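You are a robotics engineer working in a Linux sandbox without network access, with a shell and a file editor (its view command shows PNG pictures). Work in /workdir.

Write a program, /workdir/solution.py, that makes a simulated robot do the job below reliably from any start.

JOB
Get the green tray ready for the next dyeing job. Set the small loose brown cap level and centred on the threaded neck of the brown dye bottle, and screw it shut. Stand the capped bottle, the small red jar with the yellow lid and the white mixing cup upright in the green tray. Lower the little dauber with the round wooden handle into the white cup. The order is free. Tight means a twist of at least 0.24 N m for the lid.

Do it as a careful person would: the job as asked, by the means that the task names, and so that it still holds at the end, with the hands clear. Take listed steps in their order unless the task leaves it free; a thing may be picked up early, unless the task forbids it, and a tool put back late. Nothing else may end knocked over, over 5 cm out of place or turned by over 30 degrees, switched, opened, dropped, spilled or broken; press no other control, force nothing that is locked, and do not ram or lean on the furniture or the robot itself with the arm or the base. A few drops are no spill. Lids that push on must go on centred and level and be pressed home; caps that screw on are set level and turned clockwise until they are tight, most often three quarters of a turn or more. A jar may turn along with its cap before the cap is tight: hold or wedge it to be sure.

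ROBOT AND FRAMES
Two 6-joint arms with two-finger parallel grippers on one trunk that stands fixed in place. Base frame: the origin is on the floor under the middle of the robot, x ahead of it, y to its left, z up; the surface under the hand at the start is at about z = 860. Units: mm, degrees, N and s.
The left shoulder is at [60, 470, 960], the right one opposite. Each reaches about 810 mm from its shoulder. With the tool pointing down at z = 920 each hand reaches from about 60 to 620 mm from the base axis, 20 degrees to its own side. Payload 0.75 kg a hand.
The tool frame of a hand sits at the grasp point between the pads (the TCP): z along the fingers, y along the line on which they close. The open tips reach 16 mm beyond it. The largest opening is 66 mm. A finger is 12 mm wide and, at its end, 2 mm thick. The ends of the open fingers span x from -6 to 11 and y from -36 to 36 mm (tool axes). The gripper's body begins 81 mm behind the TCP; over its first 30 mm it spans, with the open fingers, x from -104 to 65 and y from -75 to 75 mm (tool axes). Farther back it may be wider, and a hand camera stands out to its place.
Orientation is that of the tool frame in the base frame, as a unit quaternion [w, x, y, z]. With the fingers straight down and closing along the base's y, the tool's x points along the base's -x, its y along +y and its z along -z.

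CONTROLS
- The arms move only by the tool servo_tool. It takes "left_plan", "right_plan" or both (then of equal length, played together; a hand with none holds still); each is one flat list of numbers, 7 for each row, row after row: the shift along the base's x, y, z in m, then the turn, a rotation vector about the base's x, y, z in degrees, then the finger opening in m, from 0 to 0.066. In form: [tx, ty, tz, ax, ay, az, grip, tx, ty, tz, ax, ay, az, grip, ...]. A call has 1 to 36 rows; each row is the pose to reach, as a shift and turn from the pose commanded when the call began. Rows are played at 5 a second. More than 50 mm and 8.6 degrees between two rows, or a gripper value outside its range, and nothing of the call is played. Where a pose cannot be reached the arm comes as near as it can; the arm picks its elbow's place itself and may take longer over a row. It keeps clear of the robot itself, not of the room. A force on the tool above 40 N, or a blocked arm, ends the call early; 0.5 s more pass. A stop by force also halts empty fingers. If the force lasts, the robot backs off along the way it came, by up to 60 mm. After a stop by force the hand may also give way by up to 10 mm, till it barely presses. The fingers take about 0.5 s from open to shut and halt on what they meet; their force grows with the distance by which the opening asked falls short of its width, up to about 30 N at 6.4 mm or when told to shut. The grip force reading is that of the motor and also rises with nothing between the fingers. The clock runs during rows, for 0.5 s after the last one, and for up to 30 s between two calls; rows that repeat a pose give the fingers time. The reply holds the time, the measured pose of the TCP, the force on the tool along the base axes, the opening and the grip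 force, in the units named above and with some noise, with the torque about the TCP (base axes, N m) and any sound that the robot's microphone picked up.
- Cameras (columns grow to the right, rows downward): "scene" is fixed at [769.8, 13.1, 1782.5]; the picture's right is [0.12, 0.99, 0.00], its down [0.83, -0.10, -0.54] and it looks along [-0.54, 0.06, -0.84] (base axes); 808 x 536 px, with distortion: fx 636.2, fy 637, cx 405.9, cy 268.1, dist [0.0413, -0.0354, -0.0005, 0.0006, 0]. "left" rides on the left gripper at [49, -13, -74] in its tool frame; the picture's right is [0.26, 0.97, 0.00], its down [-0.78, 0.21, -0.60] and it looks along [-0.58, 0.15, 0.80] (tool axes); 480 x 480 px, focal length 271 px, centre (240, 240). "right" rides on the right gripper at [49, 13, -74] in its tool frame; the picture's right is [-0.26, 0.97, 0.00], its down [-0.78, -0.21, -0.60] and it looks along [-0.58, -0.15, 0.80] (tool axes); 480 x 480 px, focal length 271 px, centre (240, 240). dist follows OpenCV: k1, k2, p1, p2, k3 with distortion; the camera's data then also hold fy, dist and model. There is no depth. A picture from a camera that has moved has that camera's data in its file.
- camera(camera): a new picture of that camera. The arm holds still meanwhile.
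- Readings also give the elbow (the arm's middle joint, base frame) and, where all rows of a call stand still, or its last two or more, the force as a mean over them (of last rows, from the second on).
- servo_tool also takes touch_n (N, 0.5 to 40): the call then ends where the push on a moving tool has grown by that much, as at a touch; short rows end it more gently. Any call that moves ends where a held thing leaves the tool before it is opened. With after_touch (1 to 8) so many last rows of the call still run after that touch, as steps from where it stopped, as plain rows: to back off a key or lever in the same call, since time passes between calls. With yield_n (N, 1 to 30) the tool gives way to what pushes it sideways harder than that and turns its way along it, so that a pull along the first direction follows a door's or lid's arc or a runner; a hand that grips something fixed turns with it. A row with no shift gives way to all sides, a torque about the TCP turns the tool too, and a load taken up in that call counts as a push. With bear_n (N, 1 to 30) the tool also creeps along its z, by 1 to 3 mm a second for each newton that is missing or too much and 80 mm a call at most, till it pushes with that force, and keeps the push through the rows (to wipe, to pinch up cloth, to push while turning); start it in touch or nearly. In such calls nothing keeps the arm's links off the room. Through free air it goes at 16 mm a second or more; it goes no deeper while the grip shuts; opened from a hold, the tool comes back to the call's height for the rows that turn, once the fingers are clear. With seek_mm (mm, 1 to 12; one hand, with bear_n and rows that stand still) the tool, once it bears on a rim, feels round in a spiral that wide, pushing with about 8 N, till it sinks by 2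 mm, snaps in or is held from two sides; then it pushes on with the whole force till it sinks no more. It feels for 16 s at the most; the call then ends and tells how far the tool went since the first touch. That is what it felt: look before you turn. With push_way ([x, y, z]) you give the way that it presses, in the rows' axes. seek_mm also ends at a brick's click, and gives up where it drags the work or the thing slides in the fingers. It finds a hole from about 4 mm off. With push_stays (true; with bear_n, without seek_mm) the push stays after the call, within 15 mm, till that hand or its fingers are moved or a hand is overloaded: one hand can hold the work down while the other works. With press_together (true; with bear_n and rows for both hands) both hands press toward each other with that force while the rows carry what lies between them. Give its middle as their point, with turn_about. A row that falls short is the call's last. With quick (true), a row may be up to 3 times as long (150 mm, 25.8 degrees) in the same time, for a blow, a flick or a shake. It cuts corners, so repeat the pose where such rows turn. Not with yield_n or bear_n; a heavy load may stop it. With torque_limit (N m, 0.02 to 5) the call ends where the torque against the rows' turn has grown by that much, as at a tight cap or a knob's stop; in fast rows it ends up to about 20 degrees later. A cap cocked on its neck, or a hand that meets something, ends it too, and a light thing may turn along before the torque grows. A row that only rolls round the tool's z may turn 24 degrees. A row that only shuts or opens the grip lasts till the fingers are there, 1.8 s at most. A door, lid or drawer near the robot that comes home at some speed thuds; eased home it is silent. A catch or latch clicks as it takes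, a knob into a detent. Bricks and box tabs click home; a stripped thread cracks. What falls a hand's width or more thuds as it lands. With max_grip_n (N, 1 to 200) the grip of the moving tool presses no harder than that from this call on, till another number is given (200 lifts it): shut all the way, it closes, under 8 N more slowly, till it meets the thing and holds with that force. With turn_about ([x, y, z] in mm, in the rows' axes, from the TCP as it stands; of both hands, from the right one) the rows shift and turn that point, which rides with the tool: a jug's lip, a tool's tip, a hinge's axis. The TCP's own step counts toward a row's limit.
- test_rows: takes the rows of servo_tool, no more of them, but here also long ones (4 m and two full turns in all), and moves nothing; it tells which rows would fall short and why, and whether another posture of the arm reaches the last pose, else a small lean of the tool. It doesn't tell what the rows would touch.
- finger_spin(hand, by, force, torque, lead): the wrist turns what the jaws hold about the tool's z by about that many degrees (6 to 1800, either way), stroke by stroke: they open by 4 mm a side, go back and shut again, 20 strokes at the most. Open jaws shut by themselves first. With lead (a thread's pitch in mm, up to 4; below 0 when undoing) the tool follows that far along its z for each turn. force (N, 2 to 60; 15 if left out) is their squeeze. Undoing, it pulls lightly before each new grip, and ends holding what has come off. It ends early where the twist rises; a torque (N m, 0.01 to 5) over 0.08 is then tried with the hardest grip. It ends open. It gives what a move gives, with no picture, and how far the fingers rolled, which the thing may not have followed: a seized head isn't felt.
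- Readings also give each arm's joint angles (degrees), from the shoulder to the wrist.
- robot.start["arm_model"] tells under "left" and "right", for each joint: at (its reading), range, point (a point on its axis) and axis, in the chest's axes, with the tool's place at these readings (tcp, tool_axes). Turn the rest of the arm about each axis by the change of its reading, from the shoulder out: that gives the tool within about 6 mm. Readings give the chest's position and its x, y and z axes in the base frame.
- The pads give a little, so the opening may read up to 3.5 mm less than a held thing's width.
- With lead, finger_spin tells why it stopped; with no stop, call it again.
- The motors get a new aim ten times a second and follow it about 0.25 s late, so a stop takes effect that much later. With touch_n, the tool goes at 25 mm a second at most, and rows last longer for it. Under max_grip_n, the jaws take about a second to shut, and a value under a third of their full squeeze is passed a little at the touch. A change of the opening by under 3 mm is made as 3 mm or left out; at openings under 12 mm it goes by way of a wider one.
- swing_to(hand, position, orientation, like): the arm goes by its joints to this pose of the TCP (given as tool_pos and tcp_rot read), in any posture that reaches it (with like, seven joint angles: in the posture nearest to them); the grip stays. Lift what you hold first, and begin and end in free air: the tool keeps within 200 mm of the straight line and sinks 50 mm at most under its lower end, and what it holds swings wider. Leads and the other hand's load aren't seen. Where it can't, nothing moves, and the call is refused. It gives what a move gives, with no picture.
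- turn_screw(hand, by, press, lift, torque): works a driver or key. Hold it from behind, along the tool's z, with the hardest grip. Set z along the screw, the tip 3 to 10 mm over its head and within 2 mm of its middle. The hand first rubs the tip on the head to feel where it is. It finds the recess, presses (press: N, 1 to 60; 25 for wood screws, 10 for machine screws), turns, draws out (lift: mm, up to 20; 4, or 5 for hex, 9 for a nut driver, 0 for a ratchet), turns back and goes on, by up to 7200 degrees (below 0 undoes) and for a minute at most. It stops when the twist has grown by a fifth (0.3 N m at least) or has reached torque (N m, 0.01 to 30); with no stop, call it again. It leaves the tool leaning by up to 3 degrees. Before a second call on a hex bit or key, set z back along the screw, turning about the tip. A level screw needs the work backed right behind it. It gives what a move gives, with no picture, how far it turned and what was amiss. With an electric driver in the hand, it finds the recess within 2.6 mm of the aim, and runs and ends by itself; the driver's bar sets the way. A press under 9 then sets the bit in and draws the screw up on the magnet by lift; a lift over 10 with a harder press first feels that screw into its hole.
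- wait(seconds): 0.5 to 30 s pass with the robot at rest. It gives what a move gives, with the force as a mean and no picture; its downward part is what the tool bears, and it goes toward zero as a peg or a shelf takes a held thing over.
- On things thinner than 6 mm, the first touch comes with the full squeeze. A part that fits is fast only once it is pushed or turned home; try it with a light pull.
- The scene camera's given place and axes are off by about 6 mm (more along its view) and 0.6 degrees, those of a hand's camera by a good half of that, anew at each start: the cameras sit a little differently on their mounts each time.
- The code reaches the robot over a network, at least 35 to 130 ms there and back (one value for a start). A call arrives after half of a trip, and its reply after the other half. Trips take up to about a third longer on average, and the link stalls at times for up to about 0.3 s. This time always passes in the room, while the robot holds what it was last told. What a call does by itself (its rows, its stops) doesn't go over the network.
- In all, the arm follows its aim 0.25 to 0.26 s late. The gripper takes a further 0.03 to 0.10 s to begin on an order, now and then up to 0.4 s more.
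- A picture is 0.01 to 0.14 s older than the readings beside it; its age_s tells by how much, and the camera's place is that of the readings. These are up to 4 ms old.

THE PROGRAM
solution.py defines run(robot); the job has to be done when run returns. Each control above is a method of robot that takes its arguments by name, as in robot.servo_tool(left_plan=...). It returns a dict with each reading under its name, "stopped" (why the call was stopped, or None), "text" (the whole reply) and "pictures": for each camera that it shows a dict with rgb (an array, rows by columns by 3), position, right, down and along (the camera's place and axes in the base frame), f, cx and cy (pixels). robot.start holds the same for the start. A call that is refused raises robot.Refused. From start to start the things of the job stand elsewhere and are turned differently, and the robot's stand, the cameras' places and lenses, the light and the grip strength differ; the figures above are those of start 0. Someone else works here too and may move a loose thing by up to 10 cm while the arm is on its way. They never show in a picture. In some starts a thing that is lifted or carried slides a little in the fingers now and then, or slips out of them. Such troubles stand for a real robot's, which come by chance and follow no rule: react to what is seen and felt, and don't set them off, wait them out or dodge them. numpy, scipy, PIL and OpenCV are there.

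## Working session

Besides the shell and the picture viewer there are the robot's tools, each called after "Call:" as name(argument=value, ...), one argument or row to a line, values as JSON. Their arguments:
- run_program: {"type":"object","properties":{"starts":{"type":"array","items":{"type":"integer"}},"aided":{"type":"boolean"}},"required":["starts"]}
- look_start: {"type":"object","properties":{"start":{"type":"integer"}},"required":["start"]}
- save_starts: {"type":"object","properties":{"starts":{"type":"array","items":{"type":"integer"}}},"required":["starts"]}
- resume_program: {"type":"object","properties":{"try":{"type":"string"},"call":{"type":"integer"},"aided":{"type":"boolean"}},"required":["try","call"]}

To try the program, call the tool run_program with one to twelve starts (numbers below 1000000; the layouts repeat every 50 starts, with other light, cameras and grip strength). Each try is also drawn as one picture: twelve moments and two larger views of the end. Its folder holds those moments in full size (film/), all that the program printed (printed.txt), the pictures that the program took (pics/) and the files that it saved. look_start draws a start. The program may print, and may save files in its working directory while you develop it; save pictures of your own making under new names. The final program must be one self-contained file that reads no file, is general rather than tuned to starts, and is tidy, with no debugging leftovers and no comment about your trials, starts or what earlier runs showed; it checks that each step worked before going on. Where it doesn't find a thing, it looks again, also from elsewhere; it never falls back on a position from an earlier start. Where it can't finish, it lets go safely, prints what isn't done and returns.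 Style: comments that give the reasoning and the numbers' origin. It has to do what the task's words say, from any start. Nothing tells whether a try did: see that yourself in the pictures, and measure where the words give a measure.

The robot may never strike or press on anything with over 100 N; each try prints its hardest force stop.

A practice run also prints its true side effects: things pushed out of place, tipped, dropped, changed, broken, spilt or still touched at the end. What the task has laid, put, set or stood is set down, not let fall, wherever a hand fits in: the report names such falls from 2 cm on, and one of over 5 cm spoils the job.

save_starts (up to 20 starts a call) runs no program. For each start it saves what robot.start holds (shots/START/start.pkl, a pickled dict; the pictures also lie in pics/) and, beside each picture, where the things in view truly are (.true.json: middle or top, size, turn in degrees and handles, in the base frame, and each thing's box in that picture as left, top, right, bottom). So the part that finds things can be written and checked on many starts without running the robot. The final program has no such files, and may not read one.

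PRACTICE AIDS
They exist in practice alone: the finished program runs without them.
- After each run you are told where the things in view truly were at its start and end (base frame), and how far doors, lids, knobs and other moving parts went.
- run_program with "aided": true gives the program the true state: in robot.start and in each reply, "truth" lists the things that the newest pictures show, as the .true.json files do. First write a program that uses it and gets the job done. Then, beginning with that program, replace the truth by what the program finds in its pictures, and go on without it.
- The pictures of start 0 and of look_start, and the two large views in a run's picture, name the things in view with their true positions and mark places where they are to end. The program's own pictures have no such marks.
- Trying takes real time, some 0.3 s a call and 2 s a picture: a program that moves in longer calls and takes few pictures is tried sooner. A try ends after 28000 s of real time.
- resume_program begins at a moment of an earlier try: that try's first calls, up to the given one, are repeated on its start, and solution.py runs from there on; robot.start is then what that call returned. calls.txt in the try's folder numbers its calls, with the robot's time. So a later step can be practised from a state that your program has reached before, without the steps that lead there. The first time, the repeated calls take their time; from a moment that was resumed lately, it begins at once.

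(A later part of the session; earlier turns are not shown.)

```bash
cd /workdir; cat dev/src/c_see.py dev/src/d_world.py
```

```text
from b_shape import *
# ----------------------------------------------------------------- pictures

def sample(image, pixels):
    """Bilinear samples at an (n, 2) or (n, m, 2) array of pixels."""
    if pixels.size == 0:
        return np.zeros(pixels.shape[:-1] + image.shape[2:])
    values = cv2.remap(image, np.float32(pixels if pixels.ndim == 3 else pixels[None]), None,
                       cv2.INTER_LINEAR, borderMode=cv2.BORDER_REPLICATE)
    return values if pixels.ndim == 3 else values[0]


def at_height(places, z):
    return np.c_[places, np.full(len(places), z)]


class View:
    """One picture, with the readings that say where it was taken."""

    def __init__(self, picture, arm):
        self.arm, self.name = arm, arm.side if arm else 'scene'
        self.given = camera_frame(picture)
        self.focal = np.array([picture['f'], picture.get('fy', picture['f'])])
        self.centre = np.array([picture['cx'], picture['cy']]) - 0.5   # to pixel indices
        self.dist = picture.get('dist')
        if arm:
            self.joints, self.width = arm.joints, arm.width
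            self.read = self.given @ inv(arm.camera)
        self.place(np.zeros(24))
        self.rgb = np.float32(picture['rgb'])
        # Blur mixes light, not grey levels: edges lie true only with the gamma undone.
        self.light = cv2.GaussianBlur(255 * (self.rgb / 255) ** 2.2, (0, 0), 0.6)
        red, green, blue = cv2.split(self.rgb)
        self.tints = {'green': np.float32((green > 1.2 * red + 10) & (green > 1.15 * blue))}
        self.colour = None
        self.inner = np.pad(np.ones(np.subtract(red.shape, 8), np.float32), 4)
        self.clear = self.inner

    def place(self, errors):
        """Sets where tool and camera truly are, from the errors of mount (6), arm (12) and this shot (6)."""
        self.shot = errors[18:].copy()
        if self.arm:
            self.tool = self.arm.truly(self.joints, self.read, errors[6:18]) @ nudge(self.shot)
            self.camera = self.tool @ self.arm.camera @ nudge(errors)
        else:
            self.camera = self.given @ nudge(errors) @ nudge(self.shot)

    def mask_robot(self, arms):
        """Marks what is hidden: by a hand camera's own fingers, or by both arms for the scene camera."""
        self.clear = self.inner.copy()
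        for corners in fingers(self.width, FINGER_BULK) if self.arm else []:
            self.blank(carry(self.tool, corners))
        for arm in [] if self.arm else arms:
            link = block((-45, -45, -45), (45, 45, 45))
            self.blank(carry(arm.pose, hand(arm.width)))
            if arm.hold:
                self.blank(carry(arm.pose, arm.hold.corners()))
            for end in (arm.shoulder, carry(arm.pose, -arm.links[2] * UP)):
                self.blank(np.vstack([link + arm.elbow, link + end]))

    def blank(self, points):
        points = points[self.depth(points) > 10]
        if len(points):
            cv2.fillConvexPoly(self.clear, cv2.convexHull(np.int32(self.pixels(points))), 0)

    def depth(self, points):
        return (points - self.camera[:3, 3]) @ self.camera[:3, 2]

    def pixels(self, points):
        seen = (points - self.camera[:3, 3]) @ self.camera[:3, :3]
        flat = np.clip(seen[..., :2] / np.maximum(seen[..., 2:], 1.0), -20, 20)
        if self.dist is not None:
            k1, k2, p1, p2, _ = self.dist
            spread = np.minimum(np.sum(flat * flat, -1, keepdims=True), 1.0)
            skew = np.array([p2, p1])
            flat = flat * (1 + spread * (k1 + spread * k2) + 2 * (flat @ skew)[..., None]) + spread * skew
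        return flat * self.focal + self.centre

    def take_colours(self, front, otherwise):
        """Relates all colours to the wood in view (or to the given one) and returns that."""
        pixels = grid(*[np.arange(4, size, 8) for size in self.clear.shape[::-1]])
        rays = at_height((pixels - self.centre) / self.focal, 1) @ self.camera[:3, :3].T
        hits = self.camera[:3, 3] + rays * (BENCH - self.camera[2, 3]) / np.minimum(rays[:, 2:], -1e-3)
        on_bench = (hits[:, 0] > front + 10) & (hits[:, 0] < 640) & (abs(hits[:, 1]) < 520)
        wood = sample(self.rgb, pixels)[on_bench & (sample(self.clear, pixels) > 0.9)]
        wood = wood[(wood[:, 0] > wood[:, 1]) & (wood[:, 1] > wood[:, 2]) & (wood[:, 0] > 90)]
        wood = np.median(wood, 0) if len(wood) > 40 else otherwise
        logs = np.log((cv2.GaussianBlur(self.rgb, (0, 0), 0.7) + 10) / np.float32(wood + 10))
        self.colour = cv2.transform(logs, np.array([[1 / 3, 1 / 3, 1 / 3], [1, -1, 0], [0, 1, -1]]))
        return wood

    def likeness(self, name):
        lit, shaded, scatter = np.float32(COLOURS[name])
        way, off = (shaded - lit) / scatter, (self.colour - lit) / scatter
        off -= np.clip(off @ way / (way @ way), 0, 1)[..., None] * way
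        return np.exp(-0.25 * np.einsum('ijk,ijk->ij', off, off))

    def tint(self, *names):
        """For each pixel, 0 to 1: is it one of these materials rather than bench or anything else?"""
        if 'bench' not in self.tints:
            self.tints['bench'] = self.likeness('bench')
        for name in set(names) - set(self.tints):
            likeness = self.likeness(name)
            self.tints[name] = likeness / (likeness + self.tints['bench'] + 0.05)
        if names not in self.tints:
            self.tints[names] = np.max([self.tints[name] for name in names], 0)
        return self.tints[names]

    def hull(self, points):
        """The outline of a convex part: evenly spread points on it and their outward normals."""
        pixels = self.pixels(points)
        corners = cv2.convexHull(np.float32(pixels), returnPoints=False)[:, 0]
        after = np.roll(corners, -1)
        sides = pixels[after] - pixels[corners]
        lengths = norm(sides, axis=1) + 1e-9
        ends = np.cumsum(lengths)
        along = np.linspace(0, ends[-1], int(np.clip(ends[-1] / 2.5, 12, 200)), endpoint=False)
        k = np.searchsorted(ends, along, 'right')
        back = ((ends[k] - along) / lengths[k])[:, None]
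        samples = points[corners[k]] * back + points[after[k]] * (1 - back)
        return samples, sides[k, ::-1] * [1, -1] / lengths[k, None]

    def outside(self, points, hulls):
        """Which points are clear of all these outlines, by more than the blur?"""
        pixels, clear = self.pixels(points), np.ones(len(points), bool)
        for rim, normals in hulls:
            clear &= (pixels @ normals.T - np.sum(self.pixels(rim) * normals, 1)).max(1) > 1.5
        return clear

    def outline(self, parts, pose):
        """A thing's edges (points, normals) and, part by part, points on its coloured faces.

        Of stacked parts, those nearer to the camera's height hide the others.
        """
        height = carry(inv(pose), self.camera[:3, 3])[2]
        hulls, edges, faces = [], [], []
        for corners, colours in sorted(parts, key=lambda part: abs(part[0][:, 2].mean() - height)):
            corners = carry(pose, corners)
            rim, normals = self.hull(corners)
            shown = self.outside(rim, hulls)
            edges.append((rim[shown], normals[shown]))
            if colours:
                few = rim[::len(rim) // 12]
                face = np.vstack([few + share * (corners.mean(0) - few) for share in (0.15, 0.35, 0.6)])
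                faces.append((face[self.outside(face, hulls)], colours))
                hulls.append((rim, normals))
        return *map(np.vstack, zip(*edges)), faces

    def colour_score(self, parts, pose, shifts):
        """For each shift: how much better the thing's colours fill its outline than surround it.

        Also returns the share of it that is in the clear.
        """
        def mean_tint(points, colours):
            pixels = self.pixels(points + shifts[:, None])
            clear = sample(self.clear, pixels)
            return np.sum(sample(self.tint(*colours), pixels) * clear, 1), clear.sum(1)
        faces = self.outline(parts, pose)[2]
        total = weight = seen = 0
        for points, colours in faces:
            tint, count = mean_tint(points, colours)
            # Once a few points of a part show, it counts as much as any other part.
            total, weight, seen = total + tint / (count + 2), weight + count / (count + 2), seen + count
        rim = self.hull(carry(pose, np.vstack([corners for corners, colours in parts if colours])))[0]
        rim = rim[::len(rim) // 12]
        away = rim - rim.mean(0)
        tint, count = mean_tint(rim + 8 * away / norm(away, axis=1)[:, None],
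                                sorted({name for _, colours in faces for name in colours}))
        return total / (weight + 1e-6) - 0.7 * tint / (count + 1), seen / sum(len(p) for p, _ in faces)

    def edge_score(self, points, normals, shifts, blur=1):
        """For each shift: how much more the picture changes across these edges than along them."""
        pixels = self.pixels(points + shifts[:, None])

        def change(way):
            step = norm(sample(self.rgb, pixels + blur * way) - sample(self.rgb, pixels - blur * way), axis=2)
            return step / (step + 15)   # 15 grey levels, well over the grain, count as half an edge
        return np.sum(change(normals) - change(normals[:, ::-1] * [1, -1]), 1) / max(len(points), 1)

    def edges(self, pixels, normals, reach, green):
        """The best edge within reach of each pixel, along its normal, and whether there is one."""
        steps = np.arange(-reach - 1, reach + 1.1, 0.5)
        line = pixels[:, None] + steps[:, None] * normals[:, None]
        if green:
            # Only where the green ends, not at the rim's highlights.
            colour = sample(self.rgb, line) @ [-1, 1, 0]
            within, beyond = (sample(self.tint('green'), line[:, 1:-1] + k * normals[:, None]) for k in (-2.5, 2.5))
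            slope = (colour[:, :-2] - colour[:, 2:]) * within * (1 - beyond)
        else:
            colour = sample(self.light, line)
            slope = norm(colour[:, :-2] - colour[:, 2:], axis=2)
        best = np.argmax(slope[:, 1:-1] * np.exp(-0.5 * (steps[2:-2] / reach) ** 2), 1)
        before, peak, behind = (slope[np.arange(len(best)), best + k] for k in range(3))
        offset = steps[2:-2][best] + 0.25 * (before - behind) / np.minimum(before + behind - 2 * peak, -1e-6)
        return pixels + offset[:, None] * normals, (peak >= np.maximum(before, behind)) & (peak > 5)
from c_see import *
from collections import namedtuple
from itertools import product
# ------------------------------------------------------ the model of the room

# A thing seen in a view: shift from where it was expected, score, share of it in the clear.
Sighting = namedtuple('Sighting', 'view thing shift score share', defaults=(np.zeros(6), 1.0, 1.0))
SURE = 0.3      # a thing scores 0.35 to 0.65 where it is, and bare bench or tray under 0.15


class Thing:
    def __init__(self, name, slot):
        self.name, self.slot, self.parts = name, slot, SHAPES.get(name)
        self.stands = False     # its place on the bench is known
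        self.mount = None       # in a hand: the frame on the tool that its place counts from
        if self.parts:
            self.corners = np.vstack([corners for corners, _ in self.parts])
            self.bulk = [(norm(corners[:, :2], axis=1).max(), corners[:, 2].max()) for corners, _ in self.parts]


class World:
    """What is known of the robot's errors and the things' places, with its uncertainty."""

    # One standard deviation of each error. Camera mounts: task sheet. Joints, the
    # arm's foot, and what differs from shot to shot: measured with the hand cameras.
    HAND = [3.5] * 3 + [0.4] * 3 + [1.0, 0.6, 0.6, 3.0, 1.5, 4.0] + [3.0] * 3 + [0.3] * 3
    SCENE = [7, 7, 12] + [0.7] * 3 + [0.01] * 12
    SHOT = np.array([0.6] * 3 + [0.08] * 3)
    CORNER, CELL, CELLS = np.array([100, -700]), 5, (140, 280)  # the map of the bench, in mm

    def __init__(self, arms):
        self.arms = arms
        self.slots = {name: np.arange(18) + 18 * k for k, name in enumerate(('left', 'right', 'scene'))}
        names = [*SHAPES, 'left fingers', 'right fingers']
        things = [Thing(name, np.arange(6) + 54 + 6 * k) for k, name in enumerate(names)]
        self.tray, self.cup, self.jar, self.bottle, self.dauber, self.cap, self.neck = things[:-2]
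        self.loose = things[1:-3]
        self.fingers = dict(zip(('left', 'right'), things[-2:]))
        for thing in self.fingers.values():
            thing.mount = np.eye(4)
        self.tight = False               # the cap has been screwed tight
        self.forget()

    def forget(self):
        """Drops all that pictures have told, so that no mistake is handed on."""
        things = [self.tray, *self.loose, self.neck, *self.fingers.values()]
        spread = np.r_[self.HAND, self.HAND, self.SCENE, np.full(6 * len(things), 0.25)]
        self.state, self.covariance = np.zeros(len(spread)), np.diag(spread ** 2)
        self.prior = self.state.copy()   # the state before the pictures now being fitted
        self.room = None                 # for each cell of the map, the distance to clutter
        self.front = 290.0               # x of the bench's front edge: at most this, till it is seen
        for thing in things:
            thing.stands = False

    # Where things are.

    def place(self, thing):
        """The middle of its foot."""
        return self.state[thing.slot[:3]]

    def pose(self, thing, view=None, values=None):
        pose = nudge(self.state[thing.slot] if values is None else values)
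        return pose if thing.mount is None else view.tool @ thing.mount @ pose

    def assume(self, thing, values, spread):
        """Forgets where a thing was and takes these values, give or take spread."""
        self.state[thing.slot] = self.prior[thing.slot] = values
        self.covariance[thing.slot] = self.covariance[:, thing.slot] = 0
        self.covariance[thing.slot, thing.slot] = np.maximum(spread, 0.01) ** 2

    def put(self, thing, place, spread=5.0, yaw=0.0):
        """Stands a thing upright. Only the cap's height is open: it rides on a thread."""
        self.assume(thing, [*place, 0, 0, yaw], [spread, spread, 3 * (place[2] > BENCH + 100),
                                                0, 0, spread / 2 * (thing is self.tray)])
        thing.stands, thing.mount = True, None

    def standing(self):
        return [thing for thing in self.loose if thing.stands]

    def over_tray(self, places, margin=0.0):
        local = carry(inv(self.pose(self.tray)), places)[..., :2]
        return np.all(abs(local) < TRAY_INSIDE + margin, -1)

    def on_floor(self, place):
        """The point of the bench or of the tray's floor under a place."""
        return np.r_[place[:2], BENCH + TRAY_FLOOR * self.over_tray(np.r_[place[:2], BENCH])]

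    def host(self, thing):
        """What the dauber goes into, or the cap onto."""
        return {self.dauber: self.cup, self.cap: self.bottle}.get(thing)

    def seat(self, thing):
        return self.place(self.host(thing)) + UP * (CAP_SHUT if thing is self.cap else CUP_FLOOR)

    def seated(self, thing, place=None):
        host = self.host(thing)
        if host is None or not host.stands or place is None and not thing.stands:
            return False
        return norm((self.place(thing) if place is None else place) - self.seat(thing)) < 16

    def undone(self):
        """The things that are not yet as the job wants them, in the order that leaves the hands most room."""
        def done(thing):
            if self.host(thing):
                return self.seated(thing) and (self.tight or thing is self.dauber)
            return thing.stands and self.over_tray(self.place(thing), -20)
        return [thing for thing in (self.jar, self.cup, self.dauber, self.cap, self.bottle) if not done(thing)]

    def parts(self, thing, place):
        return KNOB if thing is self.dauber and self.seated(thing, place) else thing.parts

    # What is in the way.

    def map_clutter(self, views):
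        """Whatever most views show as neither wood, tray nor a thing of the job is clutter."""
        cells = at_height(self.CORNER + self.CELL * grid(*map(np.arange, self.CELLS)), BENCH).reshape(*self.CELLS, 3)
        seen = wood = 0
        for view in views:
            for thing in self.standing():
                view.blank(thing.corners + self.place(thing))
            pixels = view.pixels(cells)
            clear = sample(view.clear, pixels) * (view.depth(cells) > 30)
            seen, wood = seen + clear, wood + clear * (sample(view.likeness('bench'), pixels) > 0.15)
        free = cv2.medianBlur(np.uint8((wood >= 0.55 * seen - 0.1) | self.over_tray(cells, 16)), 3)
        # The bench begins with the first row that is all wood; short of it there is nothing to hit.
        first = np.argmax(wood.sum(1) > 0.85 * seen.sum(1))
        free[:first + 2] = 1
        self.front = cells[first, 0, 0]
        self.room = self.CELL * cv2.distanceTransform(free, cv2.DIST_L2, 5)

    def clearance(self, points, skip=()):
        """How far these points stay from clutter, the tray's walls and the standing things.

        Clutter within reach is flat tins, taken as 30 mm high.
        """
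        height = points[:, 2] - BENCH
        room = sample(self.room, (points[:, 1::-1] - self.CORNER[::-1]) / self.CELL)
        local = abs(carry(inv(self.pose(self.tray)), points)[:, :2]) - TRAY_INSIDE - 4
        gaps = [np.maximum(room, height - 30), np.maximum(abs(local.max(1)) - 4, height - 25)]
        for thing in self.standing():
            if thing not in skip:
                off = points - self.place(thing)
                aside = norm(off[:, :2], axis=1)
                gaps += [np.maximum(aside - radius, off[:, 2] - top) for radius, top in thing.bulk]
        return np.min(gaps)

    # Finding things in pictures.

    def screens(self, view, thing, place):
        """Outlines of the other things that stand between the camera and this place."""
        hulls = []
        for other in self.standing():
            there = self.place(other)
            if other is thing or view.depth(there) < 30 or thing.mount is not None:
                continue
            nearer = norm((there - view.camera[:3, 3])[:2]) < norm((place - view.camera[:3, 3])[:2])
            if thing is self.tray or nearer and norm((there - place)[:2]) > 25:
                hulls.append(view.hull(other.corners + there))
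        return hulls

    def sight(self, view, thing, values=None, half=7.0):
        """Looks for a thing within half mm of where it is expected."""
        values = self.state[thing.slot] if values is None else values
        pose, place, parts = nudge(values), values[:3], self.parts(thing, values[:3])
        unseen = Sighting(view, thing, score=0.0, share=0.0)
        way = view.camera[:3, 3] - place
        if view.depth(carry(pose, thing.corners)).min() < 15 or parts is KNOB and way[2] - 70 < 0.8 * norm(way[:2]):
            return unseen   # behind the camera, or behind the cup's rim
        points, normals, _ = view.outline(parts, pose)
        shown = view.outside(points, self.screens(view, thing, place))
        shown &= sample(view.clear, view.pixels(points)) > 0.9
        if shown.mean() < 0.4:
            return unseen
        pixel = norm(way) / view.focal[0]   # in mm
        shifts = at_height(square(half, max(0.8 * pixel, half / 12)), 0)
        edges = np.maximum(0, view.edge_score(points[shown], normals[shown], shifts, np.clip(0.7 / pixel, 1, 2)))
        colours = np.maximum(0, view.colour_score(parts, pose, shifts)[0])
        if view.camera[2, 3] < BENCH + 110:
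            # From low down the room is the backdrop, not the bench: colours tell nothing.
            colours[:] = 0.3
        best = np.argmax(edges * colours ** 0.3)    # edges tell the place more sharply
        return Sighting(view, thing, np.r_[shifts[best], 0, 0, 0], np.sqrt(edges * colours)[best], shown.mean())

    def find_load(self, view, hold):
        """Measures how a thing sits in the fingers; it may have slid down or swung about the pads.

        Colours are no help this close, in the hand's shadow: edges alone decide.
        """
        thing, options = hold.thing, []
        last, pads = self.state[thing.slot], -hold.mount[:3, 3] @ hold.mount[:3, :3]
        shifts = at_height(square(6, 0.75), 0)[:, [0, 2, 1]]
        moves = shifts @ (view.tool @ hold.mount)[:3, :3].T
        for drop, swing in [(0, 0), *product((0, 12, 24), range(-18, 19, 3))]:
            values = np.r_[pads + about_y(swing) @ (last[:3] - pads - drop * UP), last[3:] + [0, swing, 0]]
            points, normals, _ = view.outline(thing.parts, self.pose(thing, view, values))
            shown = sample(view.clear, view.pixels(points)) > 0.9
            scores = view.edge_score(points[shown], normals[shown], moves, 2) * min(1, shown.sum() / 60)
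            # A large change has to be borne out better than a small one.
            scores -= 0.002 * (norm(values[:3] + shifts - last[:3], axis=1) + abs(swing))
            options.append((scores.max(), values + np.r_[shifts[scores.argmax()], 0, 0, 0]))
            if len(options) == 1 and scores[len(shifts) // 2] > 0.8 * hold.score:
                break
        hold.score, values = max(options, key=lambda option: option[0])
        give = hold.grasp.aside / 10    # a pinched wall can also tip sideways
        self.assume(thing, values, [2, 0.3 + give, 2, 0.5 + give, 2, 0])
        self.fit([Sighting(view, thing)], (5, 3, 2), final=False)
        # The same sight over and over must not wear into the calibration.
        self.prior[thing.slot] = self.state[thing.slot]
        self.state = self.prior.copy()
        hold.foot = carry(hold.mount, self.place(thing))
        view.blank(carry(self.pose(thing, view), thing.corners))

    def pick_up(self, hold):
        """From now on the thing's place counts from the hand. The cup hangs by its taper, 5 degrees askew."""
        thing = hold.thing
        pads = -hold.mount[:3, 3] @ hold.mount[:3, :3]
        lean = np.array([0, 0, 0, 5 * pads[1] / max(hold.grasp.aside, 1), 0, 0])
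        self.assume(thing, lean + np.r_[pads - carry(nudge(lean), pads), 0, 0, 0], np.ones(6))
        thing.stands, thing.mount = False, hold.mount

    def sight_tray(self, view, half, values=None):
        """Looks for the tray's outline: green just inside it and none just outside."""
        points, normals, _ = view.outline(self.tray.parts, self.pose(self.tray, values=values))
        shown = view.outside(points, self.screens(view, self.tray, self.place(self.tray)))
        shifts = at_height(square(half, half / 12), 0)
        pixels = view.pixels(points + shifts[:, None])
        within, beyond = (sample(view.tint('green'), pixels + k * normals) for k in (-4, 4))
        clear = shown * sample(view.clear, pixels)
        # Where part of the outline is hidden many shifts fit; the smallest is taken.
        scores = np.mean(clear * (within - beyond), 1) - 0.02 * norm(shifts, axis=1) / half
        best = np.argmax(scores)
        return Sighting(view, self.tray, np.r_[shifts[best], 0, 0, 0], scores[best], clear[best].mean())

    def candidates(self, views, thing):
        """The few places on the bench where a thing's colours fit best."""
        step, yaws = (14, np.arange(-90, 90, 10)) if thing is self.tray else (6, [0])
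        tile = at_height(square(7 * step, step), 0)
        places, scores = [np.zeros((1, 6))], [[-1.0]]
        for centre in grid(np.arange(160, 720, 15 * step), np.arange(-540, 600, 15 * step)):
            near = [view for view in views if view.depth(np.r_[centre, BENCH + 130]) > 20
                    and np.all(abs(view.pixels(np.r_[centre, BENCH + 30]) - view.centre) < view.centre + 150)]
            for yaw in yaws if near else []:
                pose = nudge([*centre, BENCH, 0, 0, yaw])
                score, share = np.transpose([view.colour_score(thing.parts, pose, tile) for view in near], (1, 0, 2))
                places.append(tile @ np.eye(3, 6) + [*centre, BENCH, 0, 0, yaw])
                scores.append(np.sum(score * share ** 2, 0) / (np.sum(share ** 2, 0) + 0.5))
        places, scores, found = np.vstack(places), np.concatenate(scores), []
        for _ in range(5):
            found.append(places[np.argmax(scores)])
            scores[norm(places[:, :2] - found[-1][:2], axis=1) < 25] = -1
        return found

    def find(self, views, thing):
        """Searches the whole bench, and the thing's seat; edges decide among the candidates."""
        options = self.candidates(views, thing)
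        if thing is not self.tray:
            options = [np.r_[self.on_floor(values), 0, 0, 0] for values in options
                       if all(norm((values[:3] - self.place(other))[:2]) > 30 for other in self.standing())]
        if self.host(thing) and self.host(thing).stands:
            options.append(np.r_[self.seat(thing), 0, 0, 0])
        best, thing.stands = SURE, False
        self.scores = []
        for values in options:
            sightings = [self.sight_tray(view, 36, values) if thing is self.tray else self.sight(view, thing, values, 10)
                         for view in views]
            scores, shares = np.transpose([(sighting.score, sighting.share) for sighting in sightings])
            score = scores @ shares / max(shares.sum(), 0.7)
            self.scores.append(score)
            if score > best:
                best, values = score, values + np.average([s.shift for s in sightings], 0, scores.clip(0) * shares)
                self.put(thing, values[:3], 20 if thing is self.tray else 10, values[5])

    def match(self, view, thing, values, reach):
        """Pairs outline points, in the thing's own frame, with edges in the picture."""
        pose = self.pose(thing, view, values)
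        if thing.parts:
            points, normals, _ = view.outline(self.parts(thing, pose[:3, 3]), pose)
            wanted, mask = view.outside(points, self.screens(view, thing, pose[:3, 3])), view.clear
        else:
            points, normals = map(np.vstack, zip(*[view.hull(carry(pose, corners))
                                                   for corners in fingers(view.width, FINGER_END)]))
            wanted, mask = carry(inv(pose), points)[:, 2] > -19, view.inner
        found, good = view.edges(view.pixels(points), normals, reach, thing is self.tray)
        good &= wanted & (sample(mask, found) > 0.9)
        return carry(inv(pose), points[good]), normals[good], found[good]

    def fit(self, sightings, reaches=(3, 2, 1.5), final=True):
        """Fits all errors and places to the edges of the things sighted (Gauss-Newton).

        Edges are sought within each reach (pixels) in turn. Unless final, the
        same pictures may be fitted again with more sightings.
        """
        views = list(dict.fromkeys(sighting.view for sighting in sightings))
        size = len(self.state)
        slots = {view: np.r_[self.slots[view.name], size + 6 * k + np.arange(6)] for k, view in enumerate(views)}
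        start = np.r_[self.prior, np.zeros(6 * len(views))]
        state = np.concatenate([self.state] + [view.shot for view in views])
        known = np.diag(np.r_[np.zeros(size), np.tile(self.SHOT ** -2, len(views))])
        known[:size, :size] = inv(self.covariance)
        for turn, reach in enumerate(reaches):
            matches = []
            for view, thing, shift, *_ in sightings:
                view.place(state[slots[view]])
                matches.append((view, thing, *self.match(view, thing, state[thing.slot] + shift * (turn == 0), reach)))
            for step in range(3):
                normal, pull = known.copy(), known @ (start - state)
                for view, thing, points, normals, found in matches:
                    def miss(values):
                        view.place(values[:24])
                        pixels = view.pixels(carry(self.pose(thing, view, values[24:]), points))
                        return np.sum((pixels - found) * normals, 1)
                    used = np.r_[slots[view], thing.slot]
                    now = miss(state[used])
                    slopes = np.array([miss(state[used] + change) - now for change in 0.01 * np.eye(30)]) / 0.01
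                    # Stray edges lose their weight, except while the shifts are still being taken up.
                    stray = 0.3 * reach * (10 if turn == step == 0 else 1)
                    weight = 1 / (1 + (now / stray) ** 2) / (0.75 * reach) ** 2
                    normal[np.ix_(used, used)] += slopes * weight @ slopes.T
                    pull[used] -= slopes * weight @ now
                state += np.linalg.solve(normal, pull)
        self.state = state[:size]
        if final:
            self.prior, self.covariance = self.state.copy(), inv(normal)[:size, :size]
            for arm in self.arms:
                arm.errors = self.state[self.slots[arm.side][6:]]
        for view in views:
            view.place(state[slots[view]])
        self.matches = matches
```

```bash
cd /workdir; cat dev/src/e_plan.py
```

```text
from d_world import *
# ----------------------------------------------------------------- planning

# How each thing is taken: the TCP's height over its foot and distance from its
# axis, the opening to come with, the width read in the grip, the steepest tilt.
# The cup is wider than the hand opens, so its wall is pinched. The cap is taken
# high, so that the finger tips end above its rim.
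Grasp = namedtuple('Grasp', 'height aside opening width steepest')
GRASPS = {
    'cap': Grasp(19, 0, 46, 28.5, 30),
    'dauber': Grasp(63, 0, 32, 20, 36),
    'cup': Grasp(62, 33, 22, 3.5, 48),
    'jar': Grasp(33, 0, WIDE, 49.5, 60),
    'bottle': Grasp(70, 0, WIDE, 48, 60),
}
STEADY_TILT = 78    # the hand that steadies the bottle lies this flat, under the other one

EASY = 15           # a move that costs more is cramped, stretched or steep

# Taking a thing to a place: the rolls at both ends and the aims in between.
Move = namedtuple('Move', 'cost hold place rolls path')
Capping = namedtuple('Capping', 'turner roll steadier')


class Hold:
    """One way for one arm to hold a thing upright."""

    def __init__(self, arm, thing, tilt, side=1):
        self.arm, self.thing, self.tilt, self.grasp = arm, thing, tilt, GRASPS[thing.name]
        upright = about_y(tilt - 180)
        self.mount = frame(upright @ [0, side * self.grasp.aside, -self.grasp.height], upright)
        self.foot = self.mount[:3, 3]   # in the tool's frame; measured anew while it is carried
        self.score = np.inf             # how well its edges fitted then
        self.trail = []                 # the way it came: places of its foot, and rolls

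    def corners(self):
        """The thing's corners in the tool's frame."""
        return self.thing.corners @ self.mount[:3, :3].T + self.foot

    def aim(self, foot, roll):
        """The aim that has the thing's foot here. The heading moves with it, hence the rounds."""
        aim = np.r_[foot, self.tilt, roll]
        for _ in range(3):
            aim[:3] += foot - carry(self.arm.pose_at(aim), self.foot)
        return aim

    def approach(self, foot, roll):
        """Three aims: where the camera sees the thing best, the tips just short of it, the grasp."""
        aim = self.aim(foot, roll)
        back = np.r_[25 * UP - 70 * self.arm.pose_at(aim)[:3, 2], 0, 0]
        return [self.arm.within_reach(aim + share * back) for share in (1, 0.5)] + [aim]


def crowding(gap):
    """The cost of passing this close to something: the hand is placed to about 3 mm."""
    return np.inf if gap < 3 else max(0, (20 - gap) / 6) ** 2


def strain(arm, aim):
    """The cost of a posture: a stretched arm has more friction, a straight wrist is singular."""
    if not arm.reaches(aim) or abs(arm.joints_at(aim)[4]) < 2 * arm.STRAIGHT:
        return np.inf
    return max(0, (norm(arm.wrist_at(aim)) - 510) / 20) ** 2


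class Planner:
    def __init__(self, world):
        self.world = world

    def with_partner(self, thing):
        """The thing and what goes in or on it, or what it goes in or on."""
        world = self.world
        return [thing] + [other for other in world.loose if world.host(other) is thing and world.seated(other)]

    def stance(self, hold, foot, skip):
        """The cost of the hand's best roll at a place, and that roll."""
        arm, points, options = hold.arm, hand(hold.grasp.opening), []
        # A tilted hand can't roll: its fingers would close askew.
        for roll in range(-90, 91, 15) if hold.tilt == 0 else [0]:
            cost = strain(arm, hold.aim(foot, roll)) + abs(roll) / 60
            if cost < min(options, default=[np.inf])[0]:
                cost += crowding(min(self.world.clearance(carry(arm.pose_at(aim), points), skip)
                                     for aim in hold.approach(foot, roll)))
            options.append((cost, roll))
        return min(options)

    def path(self, hold, start, end, skip):
        """The lowest way to carry the thing clear of everything, straight or by one bend."""
        def bent(aim):
            return arm.reaches(aim) and arm.joints_at(aim)[4] > 2 * arm.STRAIGHT
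        arm = hold.arm
        points = np.vstack([hand(hold.grasp.width), hold.corners()[::3]])
        across = np.r_[np.cross(UP, (end - start)[:3]), 0, 0] / max(norm((end - start)[:2]), 1)
        for lift in (12, 27, 42, 48, 60, 78, 90, 99, 114, 132, 156):
            ends = [np.r_[aim[:2], max(start[2], end[2]) + lift, aim[3:]] for aim in (start, end)]
            if not all(map(bent, [start, end, *ends])):
                return None
            for bend in (0, 50, -50, 100, -100, 150, -150):
                path = [ends[0], (ends[0] + ends[1]) / 2 + bend * across, ends[1]]
                if bent(path[1]) and path[1][0] > self.world.front + 45 and all(
                        self.world.clearance(carry(arm.pose_at(aim), points), skip) > 16 for aim in between(path, 15)):
                    return path
        return None

    def move(self, thing, place, start=None):
        """The best way for one hand to take a thing to a place, or None."""
        world, grasp, options = self.world, GRASPS[thing.name], []
        start = world.place(thing) if start is None else start
        skip = self.with_partner(thing)
        entered = [world.host(thing)] if world.seated(thing, place) else []
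        for arm, tilt, side in product(world.arms, range(0, grasp.steepest + 1, 6), (1, -1)[:1 + (grasp.aside > 0)]):
            hold = Hold(arm, thing, tilt, side)
            if arm.reaches(hold.aim(start, 0)) and arm.reaches(hold.aim(place, 0)):
                costs, rolls = zip(self.stance(hold, start, skip), self.stance(hold, place, skip + entered))
                options.append(Move(sum(costs) + tilt / 12, hold, place, rolls, None))
        for option in sorted(options, key=lambda option: option.cost):
            if option.cost < np.inf:
                ends = list(map(option.hold.aim, (start, place), option.rolls))
                if path := self.path(option.hold, *ends, skip):
                    return option._replace(cost=option.cost + (path[0] - ends[0])[2] / 20, path=path)
        return None

    def spots(self, thing):
        """Bare places between the arms with room around them for a hand."""
        places = at_height(grid(np.arange(self.world.front + 65, 560, 20), np.arange(-300, 301, 20)), BENCH)
        ring = lathe((thing.bulk[0][0], 0))[::4]
        return [place for place in places if not self.world.over_tray(place)
                and self.world.clearance(ring + place, self.with_partner(thing)) > 35]

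    def routes(self, thing, places):
        """First moves towards these places, best first; by way of a spot that both hands reach if need be."""
        moves = sorted((move.cost + 2 * rank, rank, move) for rank, place in enumerate(places)
                       if (move := self.move(thing, place)))
        if moves or not places:
            return [move for *_, move in moves]
        start = self.world.place(thing)

        def detour(spot):
            return max(norm((spot - arm.shoulder)[:2]) for arm in self.world.arms) + norm(spot - start) / 4
        for spot in sorted(self.spots(thing), key=detour)[:40]:
            if (move := self.move(thing, spot)) and any(
                    (onward := self.move(thing, place, spot)) and onward.cost < EASY for place in places):
                return [move]
        return []

    def berths(self, thing):
        """Free places in the tray, best first: cup to the right, jar in the middle, bottle to the left."""
        world = self.world
        pose = world.pose(world.tray)
        left = np.sign(pose[1, 1])
        order = {'cup': (-76, 0, 76), 'jar': (2, 80, -80), 'bottle': (80, 2, -80)}[thing.name]
        places = [carry(pose, np.array([0, left * along, TRAY_FLOOR])) for along in order]
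        return [place for place in places
                if world.clearance(thing.corners + place, self.with_partner(thing)) > 6]

    def capping_at(self, turner, station):
        """With the bottle at this station: the cost, and how the two hands would take cap and bottle."""
        world, bottle, cap = self.world, self.world.bottle, self.world.cap
        steadier = Hold(next(arm for arm in world.arms if arm is not turner), bottle, STEADY_TILT)
        cost = self.stance(steadier, station, [bottle, cap])[0]
        was, world.state[bottle.slot[:3]] = world.place(bottle), station
        taking, roll = self.stance(Hold(turner, cap, 0), world.place(cap), [cap])
        world.state[bottle.slot[:3]] = was
        return cost, taking, Capping(Hold(turner, cap, 0), roll, steadier)

    def capping(self):
        """How to cap the bottle, or else the next move that makes it possible, or None.

        The turning hand points straight down; beyond 470 mm from its shoulder
        it places too coarsely for the neck.
        """
        world, bottle, cap = self.world, self.world.bottle, self.world.cap
        here, options = world.place(bottle), []
        for turner, station in product(world.arms, [here] + self.spots(bottle)):
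            far = norm((station - turner.shoulder)[:2])
            if not 280 < far < (480 if station is here else 465):
                continue
            cost, taking, plan = self.capping_at(turner, station)
            # Moving either thing first costs as much as a cramped hand.
            cost += min(taking, 14) + max(0, far - 420) / 30 + (station is not here) * (8 + norm(station - here) / 50)
            options.append((cost, len(options), station, taking, plan))
        for cost, _, station, taking, plan in sorted(options)[:60]:
            if cost == np.inf:
                break
            if station is not here:
                move = next(iter(self.routes(bottle, [station])), None)
            elif taking < 14 or world.seated(cap):
                return plan
            else:
                move = self.handover(plan.turner)
            if move:
                return move
        return None

    def handover(self, hold):
        """A move that brings the cap to where the turning hand can take it."""
        start = self.world.place(hold.thing)
        for spot in sorted(self.spots(hold.thing), key=lambda spot: norm(spot - start)):
            if self.stance(hold, spot, [hold.thing])[0] < 4 and (move := self.move(hold.thing, spot)):
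                return move
        return None

    def options(self):
        """The steps that lead on from here, the easy ones first."""
        world, undone, hard = self.world, self.world.undone(), []
        for thing in undone:
            if thing is world.cap:
                steps = filter(None, [self.capping()])
            elif thing is world.dauber:
                steps = [] if world.cup in undone else self.routes(thing, [world.seat(thing)])
            else:
                steps = [] if thing is world.bottle and world.cap in undone else self.routes(thing, self.berths(thing))
            for step in steps:
                if isinstance(step, Move) and step.cost > EASY:
                    hard.append(step)
                else:
                    yield step
        yield from sorted(hard, key=lambda step: step.cost)

    def imagine(self, step):
        world = self.world
        if isinstance(step, Move):
            change = step.place - world.place(step.hold.thing)
            for each in self.with_partner(step.hold.thing):
                world.state[each.slot[:3]] += change
        else:
            world.state[world.cap.slot[:3]], world.tight = world.seat(world.cap), True

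    def search(self, budget, depth=12):
        """Steps that finish the job, found depth first within the budget, or None.

        Without looking ahead, one thing would be put where it bars the hand's way for the next.
        """
        world, state, tight = self.world, self.world.state.copy(), self.world.tight
        if not world.undone():
            return []
        for step, _ in zip(self.options(), budget) if depth else []:
            self.imagine(step)
            rest = self.search(budget, depth - 1)
            world.state, world.tight = state.copy(), tight
            if rest is not None:
                return [step] + rest
        return None

    def next_step(self):
        """The first step of a whole plan; failing that, any step that gets something done."""
        step = next(iter(self.search(iter(range(60))) or self.options()), None)
        if step is None:
            raise Trouble('no hand has room to go on')
        return step
```

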